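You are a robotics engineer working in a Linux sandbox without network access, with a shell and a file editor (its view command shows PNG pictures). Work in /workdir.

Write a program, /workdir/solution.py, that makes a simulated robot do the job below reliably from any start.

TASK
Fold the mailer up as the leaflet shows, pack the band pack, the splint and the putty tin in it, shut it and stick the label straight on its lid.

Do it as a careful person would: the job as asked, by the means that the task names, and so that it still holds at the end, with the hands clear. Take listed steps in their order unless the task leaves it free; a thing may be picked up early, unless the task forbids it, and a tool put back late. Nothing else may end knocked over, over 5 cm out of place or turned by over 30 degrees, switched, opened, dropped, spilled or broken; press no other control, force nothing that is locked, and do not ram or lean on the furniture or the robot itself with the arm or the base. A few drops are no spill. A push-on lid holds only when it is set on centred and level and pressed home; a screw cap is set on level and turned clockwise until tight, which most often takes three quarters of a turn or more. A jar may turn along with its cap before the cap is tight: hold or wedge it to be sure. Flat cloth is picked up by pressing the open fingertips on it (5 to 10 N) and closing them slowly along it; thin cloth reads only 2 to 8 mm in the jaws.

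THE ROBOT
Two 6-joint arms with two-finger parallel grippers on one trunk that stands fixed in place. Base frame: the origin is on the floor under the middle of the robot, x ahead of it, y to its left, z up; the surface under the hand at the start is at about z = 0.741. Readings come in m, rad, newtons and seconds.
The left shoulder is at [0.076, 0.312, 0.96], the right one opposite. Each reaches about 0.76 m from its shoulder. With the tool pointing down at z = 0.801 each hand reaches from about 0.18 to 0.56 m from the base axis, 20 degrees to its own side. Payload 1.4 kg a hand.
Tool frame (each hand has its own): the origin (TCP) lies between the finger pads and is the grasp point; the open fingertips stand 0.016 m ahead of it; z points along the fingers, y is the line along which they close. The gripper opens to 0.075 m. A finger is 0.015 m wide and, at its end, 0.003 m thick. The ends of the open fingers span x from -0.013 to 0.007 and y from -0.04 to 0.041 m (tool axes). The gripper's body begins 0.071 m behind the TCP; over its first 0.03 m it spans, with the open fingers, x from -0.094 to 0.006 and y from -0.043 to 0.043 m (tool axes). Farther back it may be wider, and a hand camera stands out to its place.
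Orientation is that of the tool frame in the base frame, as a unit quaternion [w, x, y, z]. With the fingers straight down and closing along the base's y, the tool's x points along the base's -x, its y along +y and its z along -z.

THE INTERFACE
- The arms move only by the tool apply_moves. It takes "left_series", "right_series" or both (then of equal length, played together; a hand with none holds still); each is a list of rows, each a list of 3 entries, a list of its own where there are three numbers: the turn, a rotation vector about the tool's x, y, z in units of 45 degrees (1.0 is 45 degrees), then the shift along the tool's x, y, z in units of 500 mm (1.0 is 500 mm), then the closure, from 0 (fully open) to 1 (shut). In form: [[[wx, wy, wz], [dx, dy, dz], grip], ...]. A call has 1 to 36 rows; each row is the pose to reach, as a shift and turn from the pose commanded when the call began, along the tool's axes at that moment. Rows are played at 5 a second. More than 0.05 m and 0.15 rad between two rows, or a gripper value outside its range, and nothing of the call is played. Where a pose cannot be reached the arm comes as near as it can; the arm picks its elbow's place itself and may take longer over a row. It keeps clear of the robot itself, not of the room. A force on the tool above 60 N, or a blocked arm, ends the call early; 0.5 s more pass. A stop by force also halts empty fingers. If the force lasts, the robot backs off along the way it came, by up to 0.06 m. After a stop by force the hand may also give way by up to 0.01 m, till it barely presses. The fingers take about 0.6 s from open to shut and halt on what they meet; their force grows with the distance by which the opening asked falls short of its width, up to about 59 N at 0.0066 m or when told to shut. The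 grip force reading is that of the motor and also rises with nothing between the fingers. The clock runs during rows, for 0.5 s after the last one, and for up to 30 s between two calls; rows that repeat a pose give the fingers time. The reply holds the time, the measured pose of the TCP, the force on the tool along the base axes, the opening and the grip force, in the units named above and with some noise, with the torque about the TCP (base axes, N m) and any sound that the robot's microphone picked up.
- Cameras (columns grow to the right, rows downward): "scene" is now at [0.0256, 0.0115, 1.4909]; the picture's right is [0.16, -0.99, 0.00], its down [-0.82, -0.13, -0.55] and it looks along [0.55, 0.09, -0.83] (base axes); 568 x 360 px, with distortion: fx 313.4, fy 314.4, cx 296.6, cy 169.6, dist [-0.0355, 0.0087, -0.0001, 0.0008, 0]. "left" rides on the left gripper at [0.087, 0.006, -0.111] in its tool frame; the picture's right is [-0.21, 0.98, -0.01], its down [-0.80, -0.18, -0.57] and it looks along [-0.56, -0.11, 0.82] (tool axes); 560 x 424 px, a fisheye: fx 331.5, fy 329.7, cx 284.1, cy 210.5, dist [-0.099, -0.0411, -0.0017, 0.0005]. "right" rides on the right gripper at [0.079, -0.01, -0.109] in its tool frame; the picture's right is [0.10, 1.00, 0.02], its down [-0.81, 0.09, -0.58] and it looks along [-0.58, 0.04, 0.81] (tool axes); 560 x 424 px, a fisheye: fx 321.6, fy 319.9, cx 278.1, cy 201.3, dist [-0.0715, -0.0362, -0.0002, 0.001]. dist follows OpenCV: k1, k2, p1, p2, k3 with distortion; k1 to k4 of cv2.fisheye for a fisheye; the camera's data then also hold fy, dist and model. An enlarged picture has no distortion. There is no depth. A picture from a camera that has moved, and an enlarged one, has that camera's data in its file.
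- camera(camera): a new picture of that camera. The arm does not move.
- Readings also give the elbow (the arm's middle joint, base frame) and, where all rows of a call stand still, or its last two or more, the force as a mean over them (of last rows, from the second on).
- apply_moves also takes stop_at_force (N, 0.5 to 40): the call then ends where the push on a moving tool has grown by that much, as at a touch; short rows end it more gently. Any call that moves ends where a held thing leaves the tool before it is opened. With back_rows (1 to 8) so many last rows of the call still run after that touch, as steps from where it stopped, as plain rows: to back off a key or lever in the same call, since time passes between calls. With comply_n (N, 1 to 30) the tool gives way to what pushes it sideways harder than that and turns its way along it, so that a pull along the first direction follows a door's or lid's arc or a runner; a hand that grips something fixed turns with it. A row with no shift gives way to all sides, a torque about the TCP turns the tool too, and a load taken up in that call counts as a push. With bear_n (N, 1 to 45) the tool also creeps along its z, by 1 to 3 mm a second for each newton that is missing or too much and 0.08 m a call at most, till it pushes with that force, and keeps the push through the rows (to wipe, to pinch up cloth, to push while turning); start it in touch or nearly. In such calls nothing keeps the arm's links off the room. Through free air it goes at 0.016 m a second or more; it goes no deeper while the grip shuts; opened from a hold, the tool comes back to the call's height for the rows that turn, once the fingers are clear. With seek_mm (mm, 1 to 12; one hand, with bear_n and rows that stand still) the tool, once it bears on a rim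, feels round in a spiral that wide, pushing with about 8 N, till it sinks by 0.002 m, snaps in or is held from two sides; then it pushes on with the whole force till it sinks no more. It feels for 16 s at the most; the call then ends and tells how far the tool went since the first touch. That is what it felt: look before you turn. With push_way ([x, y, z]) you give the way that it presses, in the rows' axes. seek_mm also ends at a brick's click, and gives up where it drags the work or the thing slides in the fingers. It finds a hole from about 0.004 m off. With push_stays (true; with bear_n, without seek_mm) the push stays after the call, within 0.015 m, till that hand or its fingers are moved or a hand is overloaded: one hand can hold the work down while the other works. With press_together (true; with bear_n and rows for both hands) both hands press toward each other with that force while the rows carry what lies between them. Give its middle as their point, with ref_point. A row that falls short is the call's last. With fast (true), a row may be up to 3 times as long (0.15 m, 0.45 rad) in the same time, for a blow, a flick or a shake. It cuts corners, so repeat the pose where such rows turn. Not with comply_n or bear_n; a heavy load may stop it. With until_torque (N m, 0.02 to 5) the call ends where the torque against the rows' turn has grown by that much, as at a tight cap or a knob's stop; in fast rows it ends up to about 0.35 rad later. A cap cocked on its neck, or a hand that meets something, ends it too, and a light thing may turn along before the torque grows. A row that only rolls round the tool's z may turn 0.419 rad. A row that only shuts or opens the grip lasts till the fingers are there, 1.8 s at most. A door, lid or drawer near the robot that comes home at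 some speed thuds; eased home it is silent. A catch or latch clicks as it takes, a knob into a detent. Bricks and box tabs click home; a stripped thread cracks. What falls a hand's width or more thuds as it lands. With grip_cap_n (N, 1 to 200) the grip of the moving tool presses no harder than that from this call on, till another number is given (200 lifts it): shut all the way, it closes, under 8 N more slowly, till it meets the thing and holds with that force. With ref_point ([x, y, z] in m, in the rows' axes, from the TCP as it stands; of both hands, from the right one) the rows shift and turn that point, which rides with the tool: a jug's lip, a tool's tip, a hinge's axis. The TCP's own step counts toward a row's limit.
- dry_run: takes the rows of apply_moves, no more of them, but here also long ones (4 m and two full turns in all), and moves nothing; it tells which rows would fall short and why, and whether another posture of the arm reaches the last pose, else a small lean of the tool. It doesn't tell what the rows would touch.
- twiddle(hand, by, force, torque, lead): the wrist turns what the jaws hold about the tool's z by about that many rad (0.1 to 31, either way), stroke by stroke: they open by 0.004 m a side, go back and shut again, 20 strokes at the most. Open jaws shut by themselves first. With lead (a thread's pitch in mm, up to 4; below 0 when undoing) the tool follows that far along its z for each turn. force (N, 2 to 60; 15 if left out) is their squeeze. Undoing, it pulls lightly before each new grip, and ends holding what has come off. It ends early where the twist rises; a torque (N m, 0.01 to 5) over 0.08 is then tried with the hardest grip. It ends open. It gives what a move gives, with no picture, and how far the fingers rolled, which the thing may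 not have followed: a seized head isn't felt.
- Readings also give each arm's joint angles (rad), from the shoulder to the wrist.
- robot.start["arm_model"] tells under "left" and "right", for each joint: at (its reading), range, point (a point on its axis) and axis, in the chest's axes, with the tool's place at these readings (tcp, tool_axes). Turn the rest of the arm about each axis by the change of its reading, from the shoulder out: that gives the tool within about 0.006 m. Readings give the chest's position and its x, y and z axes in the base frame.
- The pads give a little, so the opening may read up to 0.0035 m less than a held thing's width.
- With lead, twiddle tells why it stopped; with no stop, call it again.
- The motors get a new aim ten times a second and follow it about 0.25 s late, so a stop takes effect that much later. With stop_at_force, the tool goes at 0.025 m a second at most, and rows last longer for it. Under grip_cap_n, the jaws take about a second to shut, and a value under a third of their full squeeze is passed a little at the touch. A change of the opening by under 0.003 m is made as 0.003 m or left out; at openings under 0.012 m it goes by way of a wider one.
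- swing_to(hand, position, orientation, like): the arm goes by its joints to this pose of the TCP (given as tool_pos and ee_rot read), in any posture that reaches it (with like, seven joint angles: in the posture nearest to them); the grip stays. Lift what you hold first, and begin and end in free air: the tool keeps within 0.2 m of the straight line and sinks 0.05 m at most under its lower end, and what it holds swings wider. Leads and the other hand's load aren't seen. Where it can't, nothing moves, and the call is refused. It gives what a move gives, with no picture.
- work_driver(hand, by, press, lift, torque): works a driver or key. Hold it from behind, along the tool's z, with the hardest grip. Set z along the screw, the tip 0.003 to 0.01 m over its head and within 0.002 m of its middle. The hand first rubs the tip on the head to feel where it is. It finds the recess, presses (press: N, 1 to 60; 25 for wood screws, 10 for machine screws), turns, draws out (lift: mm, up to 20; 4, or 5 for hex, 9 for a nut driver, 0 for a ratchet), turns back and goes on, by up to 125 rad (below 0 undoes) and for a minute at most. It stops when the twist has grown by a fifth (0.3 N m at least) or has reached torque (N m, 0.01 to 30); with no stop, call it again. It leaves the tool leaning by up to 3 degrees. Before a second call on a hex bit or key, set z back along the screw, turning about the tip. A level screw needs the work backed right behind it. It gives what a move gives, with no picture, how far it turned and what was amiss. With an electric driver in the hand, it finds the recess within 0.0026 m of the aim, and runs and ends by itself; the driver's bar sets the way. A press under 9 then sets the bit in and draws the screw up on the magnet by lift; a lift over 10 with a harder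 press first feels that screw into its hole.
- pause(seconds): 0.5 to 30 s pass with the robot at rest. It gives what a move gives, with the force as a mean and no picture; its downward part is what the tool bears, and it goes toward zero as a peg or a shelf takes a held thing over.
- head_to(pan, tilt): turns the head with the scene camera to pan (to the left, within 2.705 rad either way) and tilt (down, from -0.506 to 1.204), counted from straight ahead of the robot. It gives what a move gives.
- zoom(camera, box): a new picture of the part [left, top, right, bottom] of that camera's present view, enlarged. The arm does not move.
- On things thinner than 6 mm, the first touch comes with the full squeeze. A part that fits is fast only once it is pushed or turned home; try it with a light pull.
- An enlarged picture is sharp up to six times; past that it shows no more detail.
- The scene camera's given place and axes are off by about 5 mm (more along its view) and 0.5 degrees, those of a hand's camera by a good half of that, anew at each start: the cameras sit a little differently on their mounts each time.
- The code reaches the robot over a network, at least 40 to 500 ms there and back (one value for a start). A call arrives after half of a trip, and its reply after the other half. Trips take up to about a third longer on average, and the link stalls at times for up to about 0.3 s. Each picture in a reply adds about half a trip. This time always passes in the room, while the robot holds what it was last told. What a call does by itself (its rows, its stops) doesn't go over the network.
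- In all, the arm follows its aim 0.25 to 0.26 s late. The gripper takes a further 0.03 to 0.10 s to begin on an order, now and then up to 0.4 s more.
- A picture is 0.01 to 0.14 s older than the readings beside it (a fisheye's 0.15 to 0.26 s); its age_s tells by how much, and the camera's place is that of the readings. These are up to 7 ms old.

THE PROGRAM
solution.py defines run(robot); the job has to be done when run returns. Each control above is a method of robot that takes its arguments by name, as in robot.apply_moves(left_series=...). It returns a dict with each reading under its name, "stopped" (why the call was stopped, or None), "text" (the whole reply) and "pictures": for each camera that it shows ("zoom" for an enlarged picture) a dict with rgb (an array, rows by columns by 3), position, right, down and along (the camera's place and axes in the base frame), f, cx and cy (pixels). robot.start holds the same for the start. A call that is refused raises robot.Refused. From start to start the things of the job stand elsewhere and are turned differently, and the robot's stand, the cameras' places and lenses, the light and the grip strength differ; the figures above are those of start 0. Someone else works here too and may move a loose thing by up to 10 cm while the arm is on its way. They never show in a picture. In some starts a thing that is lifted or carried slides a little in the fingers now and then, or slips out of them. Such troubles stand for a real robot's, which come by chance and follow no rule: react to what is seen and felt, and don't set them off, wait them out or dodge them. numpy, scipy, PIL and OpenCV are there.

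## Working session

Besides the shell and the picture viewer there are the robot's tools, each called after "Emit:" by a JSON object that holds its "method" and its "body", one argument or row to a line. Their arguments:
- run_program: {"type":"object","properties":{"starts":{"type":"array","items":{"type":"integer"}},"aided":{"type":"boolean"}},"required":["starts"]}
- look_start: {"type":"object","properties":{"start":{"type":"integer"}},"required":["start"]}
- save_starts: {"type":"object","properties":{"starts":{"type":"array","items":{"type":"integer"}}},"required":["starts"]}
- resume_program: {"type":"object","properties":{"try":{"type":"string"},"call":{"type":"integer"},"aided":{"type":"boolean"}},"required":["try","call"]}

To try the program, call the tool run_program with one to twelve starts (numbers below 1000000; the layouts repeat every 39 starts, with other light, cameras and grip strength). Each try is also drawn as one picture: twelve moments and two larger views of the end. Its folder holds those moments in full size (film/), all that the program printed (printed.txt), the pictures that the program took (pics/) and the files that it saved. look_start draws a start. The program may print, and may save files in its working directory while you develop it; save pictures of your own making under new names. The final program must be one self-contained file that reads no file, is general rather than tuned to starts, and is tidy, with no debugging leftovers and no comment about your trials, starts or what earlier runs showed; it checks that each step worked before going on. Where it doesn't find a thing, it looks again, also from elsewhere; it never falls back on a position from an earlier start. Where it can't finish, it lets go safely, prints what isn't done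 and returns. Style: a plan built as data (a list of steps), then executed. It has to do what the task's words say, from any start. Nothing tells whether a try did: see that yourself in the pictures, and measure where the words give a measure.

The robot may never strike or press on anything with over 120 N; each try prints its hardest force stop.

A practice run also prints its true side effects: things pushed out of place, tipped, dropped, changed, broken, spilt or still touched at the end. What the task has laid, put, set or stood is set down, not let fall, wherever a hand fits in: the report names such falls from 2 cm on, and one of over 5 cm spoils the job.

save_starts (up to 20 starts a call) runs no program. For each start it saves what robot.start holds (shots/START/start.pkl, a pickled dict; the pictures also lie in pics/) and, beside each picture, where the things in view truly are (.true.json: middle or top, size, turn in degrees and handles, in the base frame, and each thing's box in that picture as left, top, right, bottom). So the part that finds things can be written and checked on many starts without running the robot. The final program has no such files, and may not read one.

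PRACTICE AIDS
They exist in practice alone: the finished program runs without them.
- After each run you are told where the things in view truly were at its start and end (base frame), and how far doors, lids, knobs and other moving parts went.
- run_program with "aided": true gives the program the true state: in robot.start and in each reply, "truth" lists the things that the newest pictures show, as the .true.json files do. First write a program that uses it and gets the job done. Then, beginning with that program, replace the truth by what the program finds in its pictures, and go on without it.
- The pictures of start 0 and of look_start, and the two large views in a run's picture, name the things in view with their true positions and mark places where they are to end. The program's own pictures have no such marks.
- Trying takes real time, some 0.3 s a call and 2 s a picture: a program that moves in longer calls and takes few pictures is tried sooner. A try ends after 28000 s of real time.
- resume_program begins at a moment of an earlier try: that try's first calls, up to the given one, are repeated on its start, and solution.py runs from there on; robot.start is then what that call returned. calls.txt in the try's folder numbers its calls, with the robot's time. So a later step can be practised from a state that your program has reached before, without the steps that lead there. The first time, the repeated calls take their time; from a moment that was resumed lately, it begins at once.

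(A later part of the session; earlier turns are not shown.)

```bash
cd /workdir && cat src/motion.py
```

```text
# ---------------------------------------------------------------- keeping clear

FULL_OPENING = 75 * MM


def arm_balls(hand, q):
    """Balls that cover an arm from its upper arm to its wrist: centres and radii."""
    _, points, lines = forward(hand, q)
    shoulder, elbow, knuckle, wrist = (points[..., j, :] for j in (1, 2, 3, 4))
    crook = elbow + 0.055 * unit(np.cross(knuckle - elbow, lines[..., 2, :]))
    centres = [wrist - 0.01 * lines[..., 4, :], wrist - 0.07 * lines[..., 4, :], knuckle]
    centres += [knuckle + (crook - knuckle) * s for s in (0.25, 0.5, 0.75, 1)] + [elbow, (shoulder + 2 * elbow) / 3]
    return np.stack(centres, -2), np.array([44, 46, 54, 40, 40, 45, 50, 58, 52]) * MM


def gripper_balls(T, closure):
    half = (1 - closure) * FULL_OPENING / 2 / MM
    balls = [(-44, 0, -115, 40), (86, 0, -122, 20), (50, 0, -122, 12), (15, 0, -122, 12)]
    for s in (-1, 1):
        balls += [(x, s * max(20, half + 10), -70, 33) for x in (-15, -72)]
        balls += [(-20, s * half, -32, 28), (-3, s * half, 2, 14)]
    balls = np.array(balls) * MM
    return apply(T, balls[:, :3]), balls[:, 3]


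def whole_arm(hand, T, closure):
    """Balls for an arm and its gripper at one or more poses, in one list."""
    T = np.reshape(T, (-1, 4, 4))
    (a, ra), (b, rb) = arm_balls(hand, solve_arm(hand, T)[0]), gripper_balls(T, closure)
    return np.concatenate([a, b], 1).reshape(-1, 3), np.tile(np.concatenate([ra, rb]), len(T))


def from_gripper(x, y, z, closure):
    """Roughly how far points in the tool's frame are from the gripper, all in mm."""
    half = (1 - closure) * FULL_OPENING / 2 / MM
    out, ahead, wide = np.abs(y) - half, z - 16, np.abs(x + 44) - 51
    finger = np.maximum.reduce([-out, out - 27, 0.94 * (out - 2.5) + 0.35 * ahead, wide, ahead, -66 - z,
                                0.79 * ahead - 0.61 * (x + 7)])
    plate = np.maximum.reduce([wide, np.abs(y) - 43, np.abs(z + 76) - 14])
    motor = np.maximum(np.sqrt((x + 47) ** 2 + y ** 2) - 34, np.abs(z + 120) - 35)
    camera = np.sqrt((x - np.clip(x, -20, 86)) ** 2 + y ** 2 + (z + 122) ** 2) - np.clip(x / 4, 8, 20)
    return np.minimum.reduce([finger, plate, motor, camera]), np.sqrt(x ** 2 + out ** 2 + ahead ** 2)


def nearest(centres, radii, points, reach=0.0):
    """For each set of balls, its least distance from points (or from balls with the radii in reach)."""
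    flat, points = centres.reshape(-1, 3).astype(np.float32), points.astype(np.float32)
    squares = (flat ** 2).sum(1)[:, None] - 2 * flat @ points.T + (points ** 2).sum(1)
    least = (np.sqrt(np.maximum(squares, 0)) - np.float32(reach)).min(1)
    return (least.reshape(centres.shape[:2]) - radii).min(1)


class Room:
    """What one arm has to keep clear of: the table, points of things, the other arm and the robot's trunk."""

    def __init__(self, hand, table, points, other):
        self.hand, self.table, self.points, self.other = hand, table, points, other

    def from_robot(self, T, closure):
        (arm, arm_radii), (tool, tool_radii) = arm_balls(self.hand, solve_arm(self.hand, T)[0]), gripper_balls(T, closure)
        gaps = nearest(np.concatenate([arm, tool], 1), np.concatenate([arm_radii, tool_radii]), *self.other)
        for centre, limit in ((apply(T, [-0.044, 0, -0.085]), 0.232), (arm[:, 0], 0.188), (apply(T, [0.086, 0, -0.122]), 0.17)):
            gaps = np.minimum(gaps, np.maximum(centre[:, 0] - limit, centre[:, 2] - 0.79 - limit))
        return gaps

    def clearance(self, T, closure, touching=False):
        """The least gap at each pose. A touching tool is forgiven what is close to its fingertips."""
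        arm, arm_radii = arm_balls(self.hand, solve_arm(self.hand, T)[0])
        half = (1 - closure) * FULL_OPENING / 2 / MM
        corners = [(x, s * y, z) for x in (7, -95) for s in (-1, 1) for y, z in ((half + 27, -50), (43, -66))]
        corners += [(104, 0, -118), (90, 0, -104)] + ([] if touching else [(0, -half, 17), (0, half, 17)])
        gaps = np.minimum(apply(T, np.array(corners) * MM)[..., 2].min(1), (arm[..., 2] - arm_radii).min(1))
        gaps -= self.table + CARD
        gaps = np.minimum(gaps, self.from_robot(T, closure))
        left = np.flatnonzero(gaps > -0.02) if len(self.points) else []
        for first in range(0, len(left), 100):
            some = left[first:first + 100]
            back = inverse(T[some]).astype(np.float32) / np.float32(MM)
            x, y, z = np.moveaxis(back[:, :3, :3] @ self.points.T.astype(np.float32) + back[:, :3, 3:], 1, 0)
            away, from_tips = from_gripper(x, y, z, closure)
            if touching:
                away += np.maximum(0, 16 - 0.3 * from_tips)
            gaps[some] = np.minimum.reduce([gaps[some], away.min(1) * MM,
                                            nearest(arm[some, :6], arm_radii[:6], self.points)])
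        return gaps

    def route(self, start, goal, closure, random):
        """Joint vectors of a free way between two poses."""
        ends = np.array([start, goal])
        end_joints, end_gaps = solve_arm(self.hand, ends)[0], self.clearance(ends, closure)
        weights = np.array([0.4, 0.4, 0.3, 0.2, 0.2, 0.12])

        def free(a, b, margin):
            q = np.linspace(a, b, 3 + int(np.linalg.norm((b - a) * weights) / 0.012))
            off_ends = np.linalg.norm((q[:, None] - end_joints) * weights, axis=2)
            wanted = np.minimum(margin, (end_gaps - 0.002 + 0.08 * off_ends).min(1))
            return np.all(self.clearance(forward(self.hand, q)[0], closure) >= wanted)

        if free(*end_joints, 0.015):
            return end_joints
        for count, spread, margin in ((60, 0.05, 0.015), (200, 0.09, 0.015), (300, 0.04, 0.008), (400, 0.1, 0.004)):
            shares = np.clip(random.uniform(-0.5, 1.5, (count, 1)), 0, 1)
            T = forward(self.hand, end_joints[0] + shares * (end_joints[1] - end_joints[0]))[0]
            T[:, :3, 3] += (random.normal(0, 0.5, (count, 3)) + random.uniform(0, 2.5, (count, 1)) * EZ
                            - random.uniform(0, 1.5, (count, 1)) * T[:, :3, 2]) * spread
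            T[:, :3, :3] = T[:, :3, :3] @ rot(random.normal(0, 2 * spread, (count, 3)))
            q, room = solve_arm(self.hand, T)
            nodes = np.vstack([end_joints, q[(room > 0.05) & (self.clearance(T, closure) > margin)]])
            lengths = np.linalg.norm((nodes[:, None] - nodes) * weights, axis=2) + 0.01
            lengths[0, 1] = lengths[1, 0] = 0
            tried = set()
            for _ in range(150):
                before = dijkstra(lengths, indices=1, return_predecessors=True)[1]
                if before[0] < 0:
                    break
                way = [0]
                while way[-1] != 1:
                    way.append(before[way[-1]])
                for a, b in zip(way, way[1:]):
                    if (a, b) not in tried and not free(nodes[a], nodes[b], margin):
                        lengths[a, b] = lengths[b, a] = 0
                        for node in {a, b} - {0, 1}:
                            lengths[node] *= 1.15
                            lengths[:, node] *= 1.15
                        break
                    tried.add((a, b))
                else:
                    return nodes[way]
        raise Trouble(f"the {self.hand} hand has no free way")


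def _turns():
    """Tool orientations spread over all that point down or sideways."""
    turns = []
    for tilt, count in ((0, 1), (12, 8), (24, 12), (35, 16), (45, 24), (54, 24), (66, 24), (78, 24), (90, 24)):
        for lean in np.arange(count) * 2 * math.pi / count:
            tip_over = rot(tilt * DEG * np.array([math.cos(lean), math.sin(lean), 0]))
            turns += [tip_over @ rot(EZ * heading * DEG) @ axes(-EZ, EX) for heading in range(0, 360, 15)]
    return np.array(turns)


TURNS = _turns()


@dataclass
class Stop:
    """A station of a stroke: the tool poses that would do there, in the work's frame, and what each costs."""

    poses: np.ndarray
    costs: np.ndarray
    angles: dict = field(default_factory=dict)  # the mailer's creases by then
    force: tuple = (0, 0, 0)  # to push with
    at: tuple = TIP  # the point of the tool that pushes
    without: tuple = ()  # what may be brushed
    closure: float = 1.0
    speed: float = 0.07  # of the way to it
    grasps: np.ndarray = None  # for each pose, the tool's turn on what it holds


def closure_for(opening):
    return 1 - opening * MM / FULL_OPENING


def touch(point, normal=None, like=None, finger=None, turns=TURNS, **more):
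    """A stop with the fingertips at a point (mm), lying on a surface with this normal.

    like gives each orientation a cost. Of open fingers, the one that lies toward finger is meant.
    """
    costs = like(turns) if like else np.zeros(len(turns))
    turns, costs = turns[np.isfinite(costs)], costs[np.isfinite(costs)]
    place, thickness = np.asarray(point) * MM - turns @ TIP, 2.5 * MM
    if finger is not None:
        thickness /= 2
        half = (1 - more["closure"]) * FULL_OPENING / 2 + thickness
        place -= turns[:, :, 1] * (half * np.sign(turns[:, :, 1] @ finger))[:, None]
    if normal is not None:
        place += np.outer(np.abs(normal @ turns) @ [8 * MM, thickness, 0], normal)
    return Stop(pose(turns, place), costs, **more)


def either(stops, dislike=1.0):
    """One stop with the poses of several; the earlier ones are liked better."""
    return replace(stops[0], grasps=None, poses=np.vstack([stop.poses for stop in stops]),
                   costs=np.concatenate([stop.costs + dislike * k for k, stop in enumerate(stops)]))


def near(axis, way, degrees, both_ways=False):
    """A liking for orientations with a tool axis (0, 1, 2) along a way, or either way; none beyond so many degrees."""
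    def cost(turns):
        cosine = turns[:, :, axis] @ unit(way)
        off = np.arccos(np.clip(np.abs(cosine) if both_ways else cosine, -1, 1)) / (degrees * DEG)
        return np.where(off < 1, off ** 2, np.inf)
    return cost


def both(*likings):
    return lambda turns: sum(liking(turns) for liking in likings)


def plan_stroke(frame, stops, rooms):
    """A pose for each stop, such that the arm stays in reach, keeps clear and turns little; with their cost."""
    trail, total, last, last_grasps = [], None, None, None
    for stop, room in zip(stops, rooms):
        T = frame @ stop.poses
        q, reach = solve_arm(room.hand, T)
        cost = stop.costs + 0.1 * q[:, 4] ** 4 + 6 * np.minimum(0, SIDE[room.hand] * T[:, 1, 2]) ** 2
        if np.any(stop.force):
            pushed = pushing(room.hand, T, frame[:3, :3] @ stop.force, stop.at)
            reach = np.minimum(reach, solve_arm(room.hand, pushed)[1])
            cost += (gap(T, pushed)[0] / 0.12) ** 2
        cost += np.where(reach > 0.04, (np.maximum(0, 0.3 - reach) / 0.2) ** 2, np.inf)
        kept = np.flatnonzero(np.isfinite(cost))
        before = np.zeros(len(kept), int)
        if last is not None and len(kept):
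            cosine = (T[kept, :3, :3].reshape(-1, 9) @ last.reshape(-1, 9).T - 1) / 2
            ways = np.where(cosine > math.cos(42 * DEG), 8 * (1 - cosine) + total, np.inf)
            if stop.grasps is not None and last_grasps is not None:
                ways += np.abs(stop.grasps[kept, None] - last_grasps) 
            cost[kept] += ways.min(1)
            before, kept = ways.argmin(1)[np.isfinite(cost[kept])], kept[np.isfinite(cost[kept])]
        gaps = room.clearance(T[kept], stop.closure, touching=True) if len(kept) else np.zeros(0)
        if np.any(stop.force) and len(kept):
            gaps = np.minimum(gaps, room.from_robot(pushed[kept], stop.closure))
        cost = cost[kept] + (np.maximum(0, 0.014 - gaps) / 0.006) ** 2
        best = [k for k in np.argsort(cost)[:500] if gaps[k] > 0]
        if not best:
            lack = "no room" if len(kept) else "no reach"
            raise Trouble(f"the {room.hand} hand has {lack} at stop {len(trail)} of its stroke")
        total, chosen = cost[best], kept[best]
        last, last_grasps = T[chosen, :3, :3], None if stop.grasps is None else stop.grasps[chosen]
        trail.append((T[chosen], before[best]))
    poses, k = [], 0
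    for T, before in reversed(trail):
        poses.append(T[k])
        k = before[k]
    return np.array(poses[::-1]), float(total[0])


# ---------------------------------------------------------------- moving

class Arm:
    """One arm: what it was told, what it reads, and how its true pose differs from the read one."""

    # wrist zeros, turn and shift of the base, sag of four joints, play of two, turn and shift of the camera
    USUAL = np.array([0] * 9 + [0.0005, 0.0002, 0.0005, 0.0003, 0.0025, 0.0015] + [0] * 6, float)
    SPREAD = np.array([0.04] * 3 + [0.008] * 3 + [0.007] * 3 + [0.0003, 0.0003, 0.002, 0.001, 0.0015, 0.001]
                      + [0.005] * 3 + [0.003] * 3)

    def __init__(self, hand, start):
        self.hand = hand
        self.errors = self.USUAL.copy()
        self.update(start)
        self.closure = float(np.clip(1 - self.opening / FULL_OPENING, 0, 1))
        self.told = self.sent = self.read
        self.trend = np.zeros(6)
        self.mount = inverse(self.read) @ View(start["pictures"][hand]).given

    def update(self, reply):
        self.read = read_pose(reply, self.hand)
        self.opening = reply[self.hand + "_opening"]
        self.force = np.array(reply[self.hand + "_contact_force"])

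    def send(self, read):
        """The pose to send for a wanted reading: each joint is led by as much as its friction holds it back."""
        before, q = solve_arm(self.hand, np.array([self.told, read]))[0]
        self.trend = np.clip(self.trend + (q - before) / 0.004, -1, 1)
        self.told, self.sent = read, forward(self.hand, q + JOINT_LAG * self.trend)[0]
        return self.sent

    @staticmethod
    def _bend(torques, errors):
        bend = np.zeros_like(torques)
        bend[..., 3:] += errors[:3]
        bend[..., 1:5] += errors[9:13] * torques[..., 1:5]
        bend[..., 3:5] += errors[13:15] * np.tanh(torques[..., 3:5] / 0.1)
        return bend

    def _base(self, errors):
        return pose(None, errors[6:9]) @ about(ARM_BASE[self.hand], errors[3:6])

    def true_at(self, q, torques, errors):
        return self._base(errors) @ forward(self.hand, q + self._bend(torques, errors))[0]

    def to_true(self, read):
        q = solve_arm(self.hand, read)[0]
        return self.true_at(q, gravity_torques(self.hand, q), self.errors)

    def to_read(self, true):
        q = solve_arm(self.hand, inverse(self._base(self.errors)) @ true)[0]
        q = q - self._bend(gravity_torques(self.hand, q), self.errors)
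        return forward(self.hand, np.clip(q, JOINT_LOW + 0.02, JOINT_HIGH - 0.02))[0]

    def camera_mount(self, errors=None):
        errors = self.errors if errors is None else errors
        return self.mount @ pose(rot(errors[15:18]), errors[18:21])

    @property
    def at(self):
        return self.to_true(self.read)

    @property
    def aim(self):
        return self.to_true(self.told)


class Rig:
    """The robot, moved by true poses of its tools."""

    def __init__(self, robot):
        self.robot = robot
        self.arms = {hand: Arm(hand, robot.start) for hand in HANDS}
        self.reply = robot.start
        self.heard = ""

    def note(self, reply):
        self.reply = reply
        self.heard += reply["text"]
        for arm in self.arms.values():
            arm.update(reply)
        return reply

    def wait(self, seconds=0.5):
        self.note(self.robot.pause(seconds=seconds))

    def come_to_rest(self, hand):
        """After a stop, makes the commanded pose known again: it becomes the one that is read."""
        arm, read = self.arms[hand], self.arms[hand].read
        with contextlib.suppress(self.robot.Refused):
            self.note(self.robot.swing_to(hand=hand, position=read[:3, 3].tolist(), orientation=quaternion(read),
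                                          like=reading_from_joints(hand, solve_arm(hand, read)[0])))
        arm.told = arm.sent = read

    def move(self, paths, speed=0.1, **options):
        """Plays paths of equal length together: {hand: [pose or (pose, closure), ...]}."""
        return self.play(self.rows_along({hand: [(self.arms[hand].to_read(goal[0]), goal[1]) if isinstance(goal, tuple)
                                                 else (self.arms[hand].to_read(goal), None) for goal in path]
                                          for hand, path in paths.items()}, speed), **options)

    def rows_along(self, paths, speed):
        rows = {hand: [] for hand in paths}
        last = {hand: (self.arms[hand].told, self.arms[hand].closure) for hand in paths}
        for goals, pace in zip(zip(*paths.values()), np.broadcast_to(speed, len(next(iter(paths.values()))))):
            goals = {hand: (T, last[hand][1] if closure is None else closure) for hand, (T, closure) in zip(paths, goals)}
            gaps = np.array([gap(last[hand][0], goals[hand][0]) for hand in paths])
            count = max(1, math.ceil(5 * np.max(gaps / [pace, 0.5]) - 0.05))
            shares = np.arange(1, count + 1) / count
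            for hand in paths:
                (A, a), (B, b) = last[hand], goals[hand]
                rows[hand] += zip(blend(A, B, shares), a + (b - a) * shares)
            last = goals
        return rows

    def follow(self, hand, joints, closure):
        """Goes through joint vectors as briskly as rows allow."""
        q = np.vstack([np.linspace(a, b, 200) for a, b in zip(joints, joints[1:])])
        T = forward(hand, q)[0]
        shifts, turns = gap(T[:-1], T[1:])
        rows = np.cumsum(np.maximum(shifts / 0.033, turns / 0.105))
        count = max(1, math.ceil(rows[-1]))
        chosen = np.searchsorted(rows, rows[-1] * np.arange(1, count + 1) / count - 1e-9) + 1
        return self.play({hand: [(read, closure) for read in self.arms[hand].to_read(T[chosen])]})

    def play(self, rows, slips=4, **options):
        """Plays rows of read poses and closures; tells whether all were played to the full.

        Card that only brushes both fingers stops the robot like a lost thing: so many such slips are passed over.
        """
        total = len(next(iter(rows.values())))
        size = math.ceil(total / math.ceil(total / 36))
        for first in range(0, total, size):
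            series = {}
            for hand, steps in rows.items():
                arm, steps = self.arms[hand], steps[first:first + size]
                moves = inverse(arm.sent) @ np.array([arm.send(T) for T, _ in steps])
                series[hand + "_series"] = [[(rotvec(T[:3, :3]) / (45 * DEG)).tolist(), (T[:3, 3] / 0.5).tolist(),
                                             float(np.clip(closure, 0, 1))] for T, (_, closure) in zip(moves, steps)]
                arm.closure = steps[-1][1]
            reply = self.note(self.robot.apply_moves(**series, **options))
            if not reply["stopped"] and "out of reach" not in reply["text"]:
                continue
            wanted = {hand: [(arm.told, arm.closure)] for hand, arm in self.arms.items()}
            slipped = re.search(r"row (\d+).*left the tool", reply["text"])
            for hand in HANDS if slipped else rows:
                if reply["stopped"] or f"{hand} hand out of reach" in reply["text"]:
                    self.come_to_rest(hand)
            if not (slipped and slips):
                return False
            rest = {hand: steps[min(first + int(slipped[1]), total) - 1:] for hand, steps in rows.items()}
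            wanted.update({hand: steps[:1] for hand, steps in rest.items()})
            return self.play(self.rows_along(wanted, 0.16), slips - 1) and self.play(rest, slips - 1, **options)
        return True

    def grip(self, hand, closure, **options):
        return self.play({hand: [(self.arms[hand].told, closure)] * 2}, **options)
```

```bash
cd /workdir && cat src/work.py exp/dev.py
```

```text
# ---------------------------------------------------------------- working on the mailer

BRACE = np.array([0.45, 0.45, 0])
DRAWN_BACK = pose(None, -0.065 * EZ)
PARKED = {hand: pose(axes(-EZ, -EX), (0.27, -0.45 * SIDE[hand], 1.0)) for hand in HANDS}


def box_points(T, size, step=0.02):
    """Points on the sides and top of a box that stands on the origin of T."""
    grid = np.stack(np.meshgrid(*[np.linspace(-0.5, 0.5, 2 + int(s / step)) for s in size]), -1).reshape(-1, 3)
    grid = grid[(np.abs(grid).max(1) == 0.5) & (grid[:, 2] > -0.5)]
    return apply(T, (grid + [0, 0, 0.5]) * size)


@dataclass
class Stroke:
    """Stops with the tool poses chosen for them."""

    hand: str
    stops: list
    poses: np.ndarray

    def __getitem__(self, part):
        return Stroke(self.hand, self.stops[part], self.poses[part])


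class Bench:
    """The robot together with what is known of the things on the table."""

    def __init__(self, rig):
        self.rig, self.arms = rig, rig.arms
        self.mailer = None
        self.angles = {name: 0.0 for name in PANELS}
        self.things = {}
        self.holds = {}
        self.clamps = set()
        self.random = np.random.default_rng(0)

    def room(self, hand, angles=None, without=(), other=None):
        """The room for a hand, with the other arm where it is, or at the given poses and closure."""
        points = [apply(self.mailer, raised_points({**self.angles, **(angles or {})}, without))]
        points += [cloud for name, cloud in self.things.items() if name not in without]
        arm = self.arms[OTHER[hand]]
        return Room(hand, self.mailer[2, 3], np.vstack(points),
                    whole_arm(arm.hand, *(other or ([arm.at, arm.aim], arm.closure))))

    def plan(self, hand, *choices, alone=True):
        """The best of several lists of stops, as a stroke. Alone: the other arm will be out of the way."""
        found, trouble = [], None
        for stops in choices:
            other = (PARKED[OTHER[hand]], 1.0) if alone else None
            try:
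                found.append((*plan_stroke(self.mailer, stops, (self.room(hand, stop.angles, stop.without, other)
                                                                for stop in stops)), stops))
            except Trouble as error:
                trouble = error
        if not found:
            raise trouble
        poses, _, stops = min(found, key=lambda entry: entry[1])
        return Stroke(hand, stops, poses)

    def travel(self, hand, goal, closure=1.0):
        """Takes a hand through free air to a pose."""
        self.let_go(hand)
        arm = self.arms[hand]
        joints = self.room(hand).route(arm.aim, goal, min(closure, arm.closure), self.random)
        if not self.rig.follow(hand, joints, closure):
            raise Trouble(f"the {hand} hand was stopped on its way")

    def begin(self, stroke):
        """Travels to a stroke's first stop and gives the rest of it."""
        self.travel(stroke.hand, stroke.poses[0], stroke.stops[0].closure)
        return stroke[1:]

    def pushed(self, stroke, extra=0.0):
        return [pushing(stroke.hand, T, self.mailer[:3, :3] @ stop.force + extra, stop.at)
                for stop, T in zip(stroke.stops, stroke.poses)]

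    def play(self, *strokes, extra=0.0):
        """Plays a stroke, or two together; a hand that holds the mailer braces against the push."""
        paths = {stroke.hand: [(T, stop.closure) for stop, T in zip(stroke.stops, self.pushed(stroke, extra))]
                 for stroke in strokes}
        stops = strokes[0].stops
        for hand, (T, force) in self.holds.items():
            paths[hand] = [pushing(hand, T, force - self.mailer[:3, :3] @ (BRACE * stop.force)) for stop in stops]
        if not self.rig.move(paths, [stop.speed for stop in stops]):
            raise Trouble("a hand was stopped in its stroke")

    def short_of(self, stroke):
        return apply(stroke.poses[-1], TIP) - apply(self.arms[stroke.hand].at, TIP)

    def settle(self, stroke, most=4.0, repeats=3):
        """At a stroke's last stop, pushes on harder or softer (by so many newtons at most) till the tips are there."""
        way, extra = unit(np.diff(apply(stroke.poses[-2:], TIP), axis=0)[0]), 0.0
        for _ in range(repeats):
            lag = self.short_of(stroke) @ way
            if abs(lag) > MM:
                extra = np.clip(extra + 220 * lag, -most / 2, most)
                self.play(stroke[-1:], extra=extra * way)

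    def home_in(self, hand, goal, within=0.8 * MM):
        """In free air, makes up for what the tool falls short of a pose."""
        arm = self.arms[hand]
        for _ in range(3):
            lag = apply(goal, TIP) - apply(arm.at, TIP)
            if not within < np.linalg.norm(lag) < 0.012:
                break
            self.rig.move({hand: [pose(None, 0.7 * lag) @ arm.aim]})

    def tip(self, hand):
        """Where the fingertips are in the mailer's frame, in mm."""
        return apply(inverse(self.mailer) @ self.arms[hand].at, TIP) / MM

    def holding_pose(self, hand, stop, strokes, press):
        """The best of a stop's poses for a hand that has to leave room for these strokes."""
        stops = [stop for stroke in strokes for stop in stroke.stops]
        poses = np.vstack([[*stroke.poses, *self.pushed(stroke)] for stroke in strokes])
        room = self.room(hand, without=stop.without, other=(poses, min(stop.closure for stop in stops)))
        swept = [raised_points({**self.angles, **passed.angles}, stop.without) for passed in stops]
        room.points = np.vstack([room.points, apply(self.mailer, np.vstack(swept))])
        room.points = room.points[np.unique((room.points / 0.01).round(), axis=0, return_index=True)[1]]
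        brace = -BRACE * max((stop.force for stop in stops), key=lambda force: math.hypot(*force[:2]))
        return plan_stroke(self.mailer, [replace(stop, force=brace - press * EZ)], [room])[0][0]

    def bear_down(self, hand, T, press):
        force = -press * EZ * min(1, 0.165 / gap(T, pushing(hand, T, -press * EZ))[0])
        for force in np.outer((1, 0.8, 0.6), force):
            self.holds[hand] = T, force
            if self.rig.move({hand: [pushing(hand, T, force * share) for share in (0, 0.2, 0.45, 0.7, 1)]},
                             [0.07, 0.1, 0.16, 0.16, 0.16]):
                return
        raise Trouble(f"the {hand} hand cannot hold the mailer down")

    def hold(self, spots, *strokes, press=22):
        """Pins the mailer down at one of the spots with the shut tips of the hand that these strokes leave free."""
        hand = OTHER[strokes[0].hand]
        like = near(2, (-0.4 * SIDE[hand], 0.2, -1), 60)
        T = self.holding_pose(hand, either([touch((*spot, 3), EZ, like) for spot in spots]), strokes, press)
        self.travel(hand, pose(None, 0.02 * EZ) @ T)
        self.bear_down(hand, T, press)

    def clamp(self, grasp, *strokes, press):
        """Holds the mailer by a panel with the hand that these strokes leave free."""
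        hand = OTHER[strokes[0].hand]
        T = self.holding_pose(hand, grasp, strokes, press)
        self.travel(hand, T @ DRAWN_BACK, closure_for(44))
        self.rig.move({hand: [T]})
        self.home_in(hand, T, 2 * MM)
        self.rig.grip(hand, 1)
        self.clamps.add(hand)
        self.bear_down(hand, T, press)

    def let_go(self, hand):
        if hand in self.holds:
            T, force = self.arms[hand].at, self.holds.pop(hand)[1]
            away = [pose(None, 0.025 * EZ) @ T]
            if hand in self.clamps:
                self.clamps.remove(hand)
                away = [(goal, closure_for(44)) for goal in (T, T, T, T @ DRAWN_BACK)]
            self.rig.move({hand: [pushing(hand, T, force * share) for share in (0.7, 0.45, 0.2, 0)] + away}, 0.16)

    def step_back(self):
        """Takes both hands out of the head camera's way."""
        for hand in sorted(HANDS, key=lambda hand: hand in self.holds):
            if gap(self.arms[hand].aim, PARKED[hand])[0] > 0.01:
                self.travel(hand, PARKED[hand])


def on_panel(name, x, y, angles, off=0, **more):
    """A stop with the fingertips on a panel's outside, at a place of the flat blank (mm), or so far off it."""
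    place = folded(angles)[name]
    return touch(apply(place, np.array([x, y, -off]) * MM) / MM, -place[:3, 2], angles=angles, **more)


FINGER_EDGES = np.array([(x, side * (2.5 + 0.37 * back), 16 - back) for back in range(0, 50, 4)
                         for x in (7, -9 - 1.27 * back) for side in (-1, 1)]) * MM


def behind(name, x, y, angles, like, off=0, **more):
    """A stop with shut fingers laid on a panel's outside, their tips over a place of the flat blank (mm)."""
    place, outline = folded(angles)[name], PANELS[name][3]
    costs = like(TURNS)
    turns = place[:3, :3].T @ TURNS[np.isfinite(costs)]
    flat = pose(turns, np.array([x, y, 0]) * MM - turns @ TIP)
    points = apply(flat, FINGER_EDGES)
    over = np.all((points[..., :2] > outline.min(0)[:2]) & (points[..., :2] < outline.max(0)[:2]), -1)
    depth = np.where(over, points[..., 2], 0).max(1)
    flat[:, 2, 3] -= depth + off * MM
    return Stop(place @ flat, costs[np.isfinite(costs)] + ((points[..., 2].max(1) + depth) / 0.03) ** 2, angles, **more)


def astride(name, x, y, angles, bends, ways, **more):
    """A stop with a finger on each face of a panel and the tips at a place of the flat blank (mm).

    bends: what the panel's own crease may be; ways: where the tool may point, in degrees from the blank's x.
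    """
    ways = np.asarray(ways, float) * DEG
    turns = np.array([axes(z, s * np.cross(EZ, z)) for s in (1, -1) for z in rot(np.outer(ways, EZ)) @ EX])
    flat = pose(turns, np.array([x, y, 1.5]) * MM - turns @ TIP)
    poses = np.vstack([folded({**angles, name: bend})[name] @ flat for bend in bends])
    costs = np.repeat(((np.array(bends) - np.mean(bends)) / 40) ** 2, len(flat))
    return Stop(poses, costs, angles, grasps=np.tile(1e3 * np.concatenate([ways, ways + 10]), len(bends)),
                **{"without": (name,), **more})

# ---- development helpers
import time
np.set_printoptions(formatter={'float':lambda v:'%.0f'%v},linewidth=200)
_LOG=open('log.txt','w')
def log(*a):
    print(*a,file=_LOG);_LOG.flush()
TRUE_NAMES={'front wall':'front','back wall':'back','lid':'lid','tuck flap':'tuck'};SHORT={'front':'F','back':'B','lid':'lid','tuck':'tuck'}
for _s in HANDS:
    for _n,_m,_k in (('front ear','front ear','fe'),('back ear','back ear','be'),('outer wall','outer','o'),('wall top','top','t'),('inner wall','inner','i'),('lid wing','wing','w')):
        TRUE_NAMES[f'{_s} {_n}']=f'{_s} {_m}';SHORT[f'{_s} {_m}']=_s[0].upper()+_k
TRUTH={};TRUE_ANGLES={}
def take_truth(r):
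    for t in r.get('truth',[]):
        TRUTH[t['name']]=t
        if 'now' in t and t['name'][7:] in TRUE_NAMES: TRUE_ANGLES[TRUE_NAMES[t['name'][7:]]]=t['now']
KNOWN=('stops so far','time_s','chest','head pan','left joints','right joints')+tuple(h+'_'+k for h in HANDS for k in ('tool','ee','contact','moment','opening','grip','joint','elbow','mean'))
_note=Rig.note
def _noted(self,r):
    c=TRUTH.get('mailer');take_truth(r);d=TRUTH.get('mailer')
    if c and (math.dist(c['centre'],d['centre'])>.004 or abs(c['yaw']-d['yaw'])>2):
        import traceback;log('   MOVED',f"[{r['time_s']:.0f}s]",np.subtract(d['centre'],c['centre'])*1000,d['yaw']-c['yaw'],[f.name for f in traceback.extract_stack()[-7:-1] if f.name[0]!='_'])
    e=' ; '.join(l for l in r['text'].replace(r['stopped'] or '@','').split('\n') if l and not l.startswith(KNOWN))
    if e or r['stopped']: log('   >>',f"[{r['time_s']:.0f}s]",r['stopped'] or '',e[:260])
    return _note(self,r)
Rig.note=_noted
DIG=[0]
def tstr(r):
    if 'mailer' not in TRUTH: return ''
    t=TRUTH['mailer'];fresh={TRUE_NAMES.get(u['name'][7:]) for u in r.get('truth',[])}
    return f"M{[int(round(v*1000)) for v in t['centre']]} {t['yaw']:.0f} t{t['tilt']} | "+' '.join(sorted(f"{SHORT[n]}{'=' if n in fresh else '~'}{a:.{DIG[0]}f}" for n,a in TRUE_ANGLES.items() if abs(a)>2.5))
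def true_mailer():
    m=TRUTH['mailer'];z=m['centre'][2]-0.0015
    P,Q=[np.zeros(2)],[m['centre'][:2]];F=folded(TRUE_ANGLES)
    return level(*m['centre'][:2],(m['centre'][2]+sum(m['foot_top_z']))/3-0.0015,m['yaw']*DEG)
def sync(b):
    b.mailer=true_mailer();b.angles.update(TRUE_ANGLES)
    for n in ('band pack','splint','putty tin'):
        if n in TRUTH: t=TRUTH[n];b.things[n]=box_points(level(*t['centre'][:2],t['foot_top_z'][0],t['yaw']*DEG),t['size'])
    if 'label' in TRUTH and 'feeder' not in b.things:
        t=TRUTH['label'];b.things['feeder']=box_points(level(*t['centre'][:2],b.mailer[2,3],t['yaw']*DEG)@pose(None,[0,0.025,0]),(0.12,0.145,0.078))
def state(b,tag,*hands):
    rig=b.rig;s=f"[{rig.reply['time_s']:.0f}s] {tag}: ";Mi=inverse(b.mailer)
    for h in hands:
        a=rig.arms[h];A=Mi@a.at;C=Mi@a.aim
        s+=f"{h[0]} tip{apply(A,TIP)*1000} F{Mi[:3,:3]@a.force} o{a.opening*1000:.0f} "
    log(s,tstr(rig.reply))
def show(b,poses):
    Mi=inverse(b.mailer)
    log('   plan',' '.join('z%s x%s'%tuple(''.join('%+d'%round(v*9) for v in (Mi@T)[:3,k]) for k in (2,0))+';' for T in poses))
def stored_bench(robot,known='',st=12):
    LONG={v:k for k,v in SHORT.items()}
    for w in known.replace('~','=').split(): TRUE_ANGLES[LONG[w.split('=')[0]]]=float(w.split('=')[1])
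    take_truth(robot.start)
    if st is None:
        c=TRUTH['mailer']['centre'];st=min({0:(.407,-.007),12:(.45,.119),25:(.447,.078)}.items(),key=lambda kv:math.hypot(kv[1][0]-c[0],kv[1][1]-c[1]))[0]
    if 'left' not in robot.start['pictures'] or 'scene' not in robot.start['pictures']:
        r=robot.pause(seconds=0.5)
        for h in ('left','right','scene'): p=robot.camera(camera=h);take_truth(p);r['pictures'].update(p['pictures'])
        robot.start=r
    rig=Rig(robot)
    for h in HANDS:
        e,m=STORED[f'{st} {h}'];rig.arms[h].errors=np.array(e);rig.arms[h].mount=np.array(m)
        u,_,v=np.linalg.svd(rig.arms[h].mount[:3,:3]);rig.arms[h].mount[:3,:3]=u@v
    rig.sc=View(robot.start['pictures']['scene'])
    b=Bench(rig);sync(b);return b
def shot(b,p=(0,0,30),w=110):
    rig=b.rig;u=rig.sc.project(apply(b.mailer,np.array(p)*MM));u=np.clip(u,[w+1,w*.63+1],[567-w,359-w*.63])
    r=rig.robot.zoom(camera='scene',box=[int(u[0]-w),int(u[1]-w*.63),int(u[0]+w),int(u[1]+w*.63)]);take_truth(r);return r
FAKE=False
def peek(b,h,p,w=50):
    if FAKE: return
    a=b.arms[h];v=View(b.rig.robot.start['pictures'][h]);u=v.project(apply(b.mailer,np.array(p)*MM),a.at@a.camera_mount())
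    u=np.clip(u,[w+1,w*.63+1],[559-w,423-w*.63])
    take_truth(b.rig.robot.zoom(camera=h,box=[int(u[0]-w),int(u[1]-w*.63),int(u[0]+w),int(u[1]+w*.63)]))

_hold=Bench.hold
def _held(self,spots,*a,**k):
    _hold(self,spots,*a,**k);h=OTHER[a[0].hand];A=self.arms[h]
    state(self,f"held z{(inverse(self.mailer)@A.at)[:3,2]*9}",h)
Bench.hold=_held
_play=Bench.play
VERB=[0];SHOTS=[0]
def _played(self,*sts,**k):
    n=len(sts[0].stops);step=VERB[0] or n
    for i in range(0,n,step):
        ps=[st[i:i+step] for st in sts];_play(self,*ps,**k)
        if SHOTS[0] and not k: self.rig.reply['truth']=shot(self).get('truth',[])
        if VERB[0] or not k and n!=5 and n!=2: state(self,f"  {i+len(ps[0].stops)}/{n} lag"+''.join(f"{self.mailer[:3,:3].T@self.short_of(p)*1000}" for p in ps)+(' x%.1f'%np.linalg.norm(k['extra']) if k else ''),*[p.hand for p in ps])
Bench.play=_played
_plan=Bench.plan
def _planned(self,*a,**k):
    t=time.process_time();s=_plan(self,*a,**k);show(self,s.poses[::2]);return s
Bench.plan=_planned
def look(b,tag='',**fake):
    b.step_back();TRUE_ANGLES.update({k:v for k,v in b.angles.items() if k!='floor'});log(f'LOOK {tag} [{b.rig.reply["time_s"]:.0f}s]',tstr(shot(b,(0,20,40),125)))
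    if FAKE: b.angles.update({k.replace('_',' '):v for k,v in fake.items()})
    else: sync(b)
_wait=Rig.wait
def _waited(self,*a):
    _wait(self,*a)
    if VERB[0]: log('  waited',[round(a.opening*1000,1) for a in self.arms.values()],tstr(self.reply))
Rig.wait=_waited

def guarded(f):
    def run(robot):
        try: f(robot)
        except Trouble as e:
            import traceback;log('Trouble',e,[x.name for x in traceback.extract_tb(e.__traceback__)][1:])
    return run
def why(b,hand,stop,alone=False):
    r=b.room(hand,stop.angles,stop.without,(PARKED[OTHER[hand]],1.) if alone else None);T=b.mailer@stop.poses;ok=solve_arm(hand,T)[1]>.04
    log('why: reach',ok.sum(),'of',len(ok));T=T[ok]
    if not len(T): return
    g=r.clearance(T,stop.closure,True);F=folded({**b.angles,**stop.angles})
    for k in np.argsort(-g)[:3]:
        parts={n:apply(b.mailer@F[n],PANEL_POINTS[n]) for n in PANELS if n not in stop.without};parts={n:p[p[:,2]>b.mailer[2,3]+.005] for n,p in parts.items()};parts.update(b.things)
        far=whole_arm(OTHER[hand],PARKED[OTHER[hand]],1.)
        base=Room(hand,r.table,np.zeros((0,3)),far).clearance(T[k:k+1],stop.closure,True)[0]
        gs={n:Room(hand,-1,p,far).clearance(T[k:k+1],stop.closure,True)[0] for n,p in parts.items() if len(p)}
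        log('  why z',(inverse(b.mailer)@T[k])[:3,2]*9,'x',(inverse(b.mailer)@T[k])[:3,0]*9,'table/trunk %.0f other %.0f'%(base*1e3,r.from_robot(T[k:k+1],stop.closure)[0]*1e3),{n:round(v*1e3) for n,v in gs.items() if v<.006})
_plan2=Bench.plan
def _why_planned(self,hand,*choices,**k):
    try: return _plan2(self,hand,*choices,**k)
    except Trouble as e:
        m=re.search(r'stop (\d+)',str(e))
        if m and WHY[0]: why(self,hand,choices[-1][int(m[1])],k.get('alone',True))
        raise
WHY=[1]
Bench.plan=_why_planned

def eye(b,h,target,way,dist=0.2,w=60):
    "takes a hand's camera to look at a mailer point (mm) along a way"
    m=b.arms[h].camera_mount();along=TURNS@m[:3,2];c=np.arccos(np.clip(along@unit(way),-1,1));k=c<0.5
    place=np.array(target)*MM-unit(way)*dist-TURNS[k]@m[:3,3]
    st=b.plan(h,[Stop(pose(TURNS[k],place),(c[k]/.3)**2)]);b.begin(st);b.rig.wait();peek(b,h,target,w)
TRAY='B=89 F=89 Lbe=89.5 Lfe=89.5 Rbe=89.5 Rfe=89.5 Li=98.4 Lo=89.6 Lt=81 Ri=100 Ro=89.7 Rt=79 '
_clamp=Bench.clamp
def _clamped(self,g,*a,**k):
    _clamp(self,g,*a,**k);h=OTHER[a[0].hand];A=self.arms[h]
    state(self,f"clamped z{(inverse(self.mailer)@A.at)[:3,2]*9}",h)
Bench.clamp=_clamped
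_route=Room.route
def _routed(self,start,goal,closure,random):
    try: return _route(self,start,goal,closure,random)
    except Trouble:
        E=np.array([start,goal]);log('why route: gaps',self.clearance(E,closure)*1e3,'robot',self.from_robot(E,closure)*1e3,'room',solve_arm(self.hand,E)[1]*100,'at',E[:,:3,3]*1e3,closure);raise
Room.route=_routed
```

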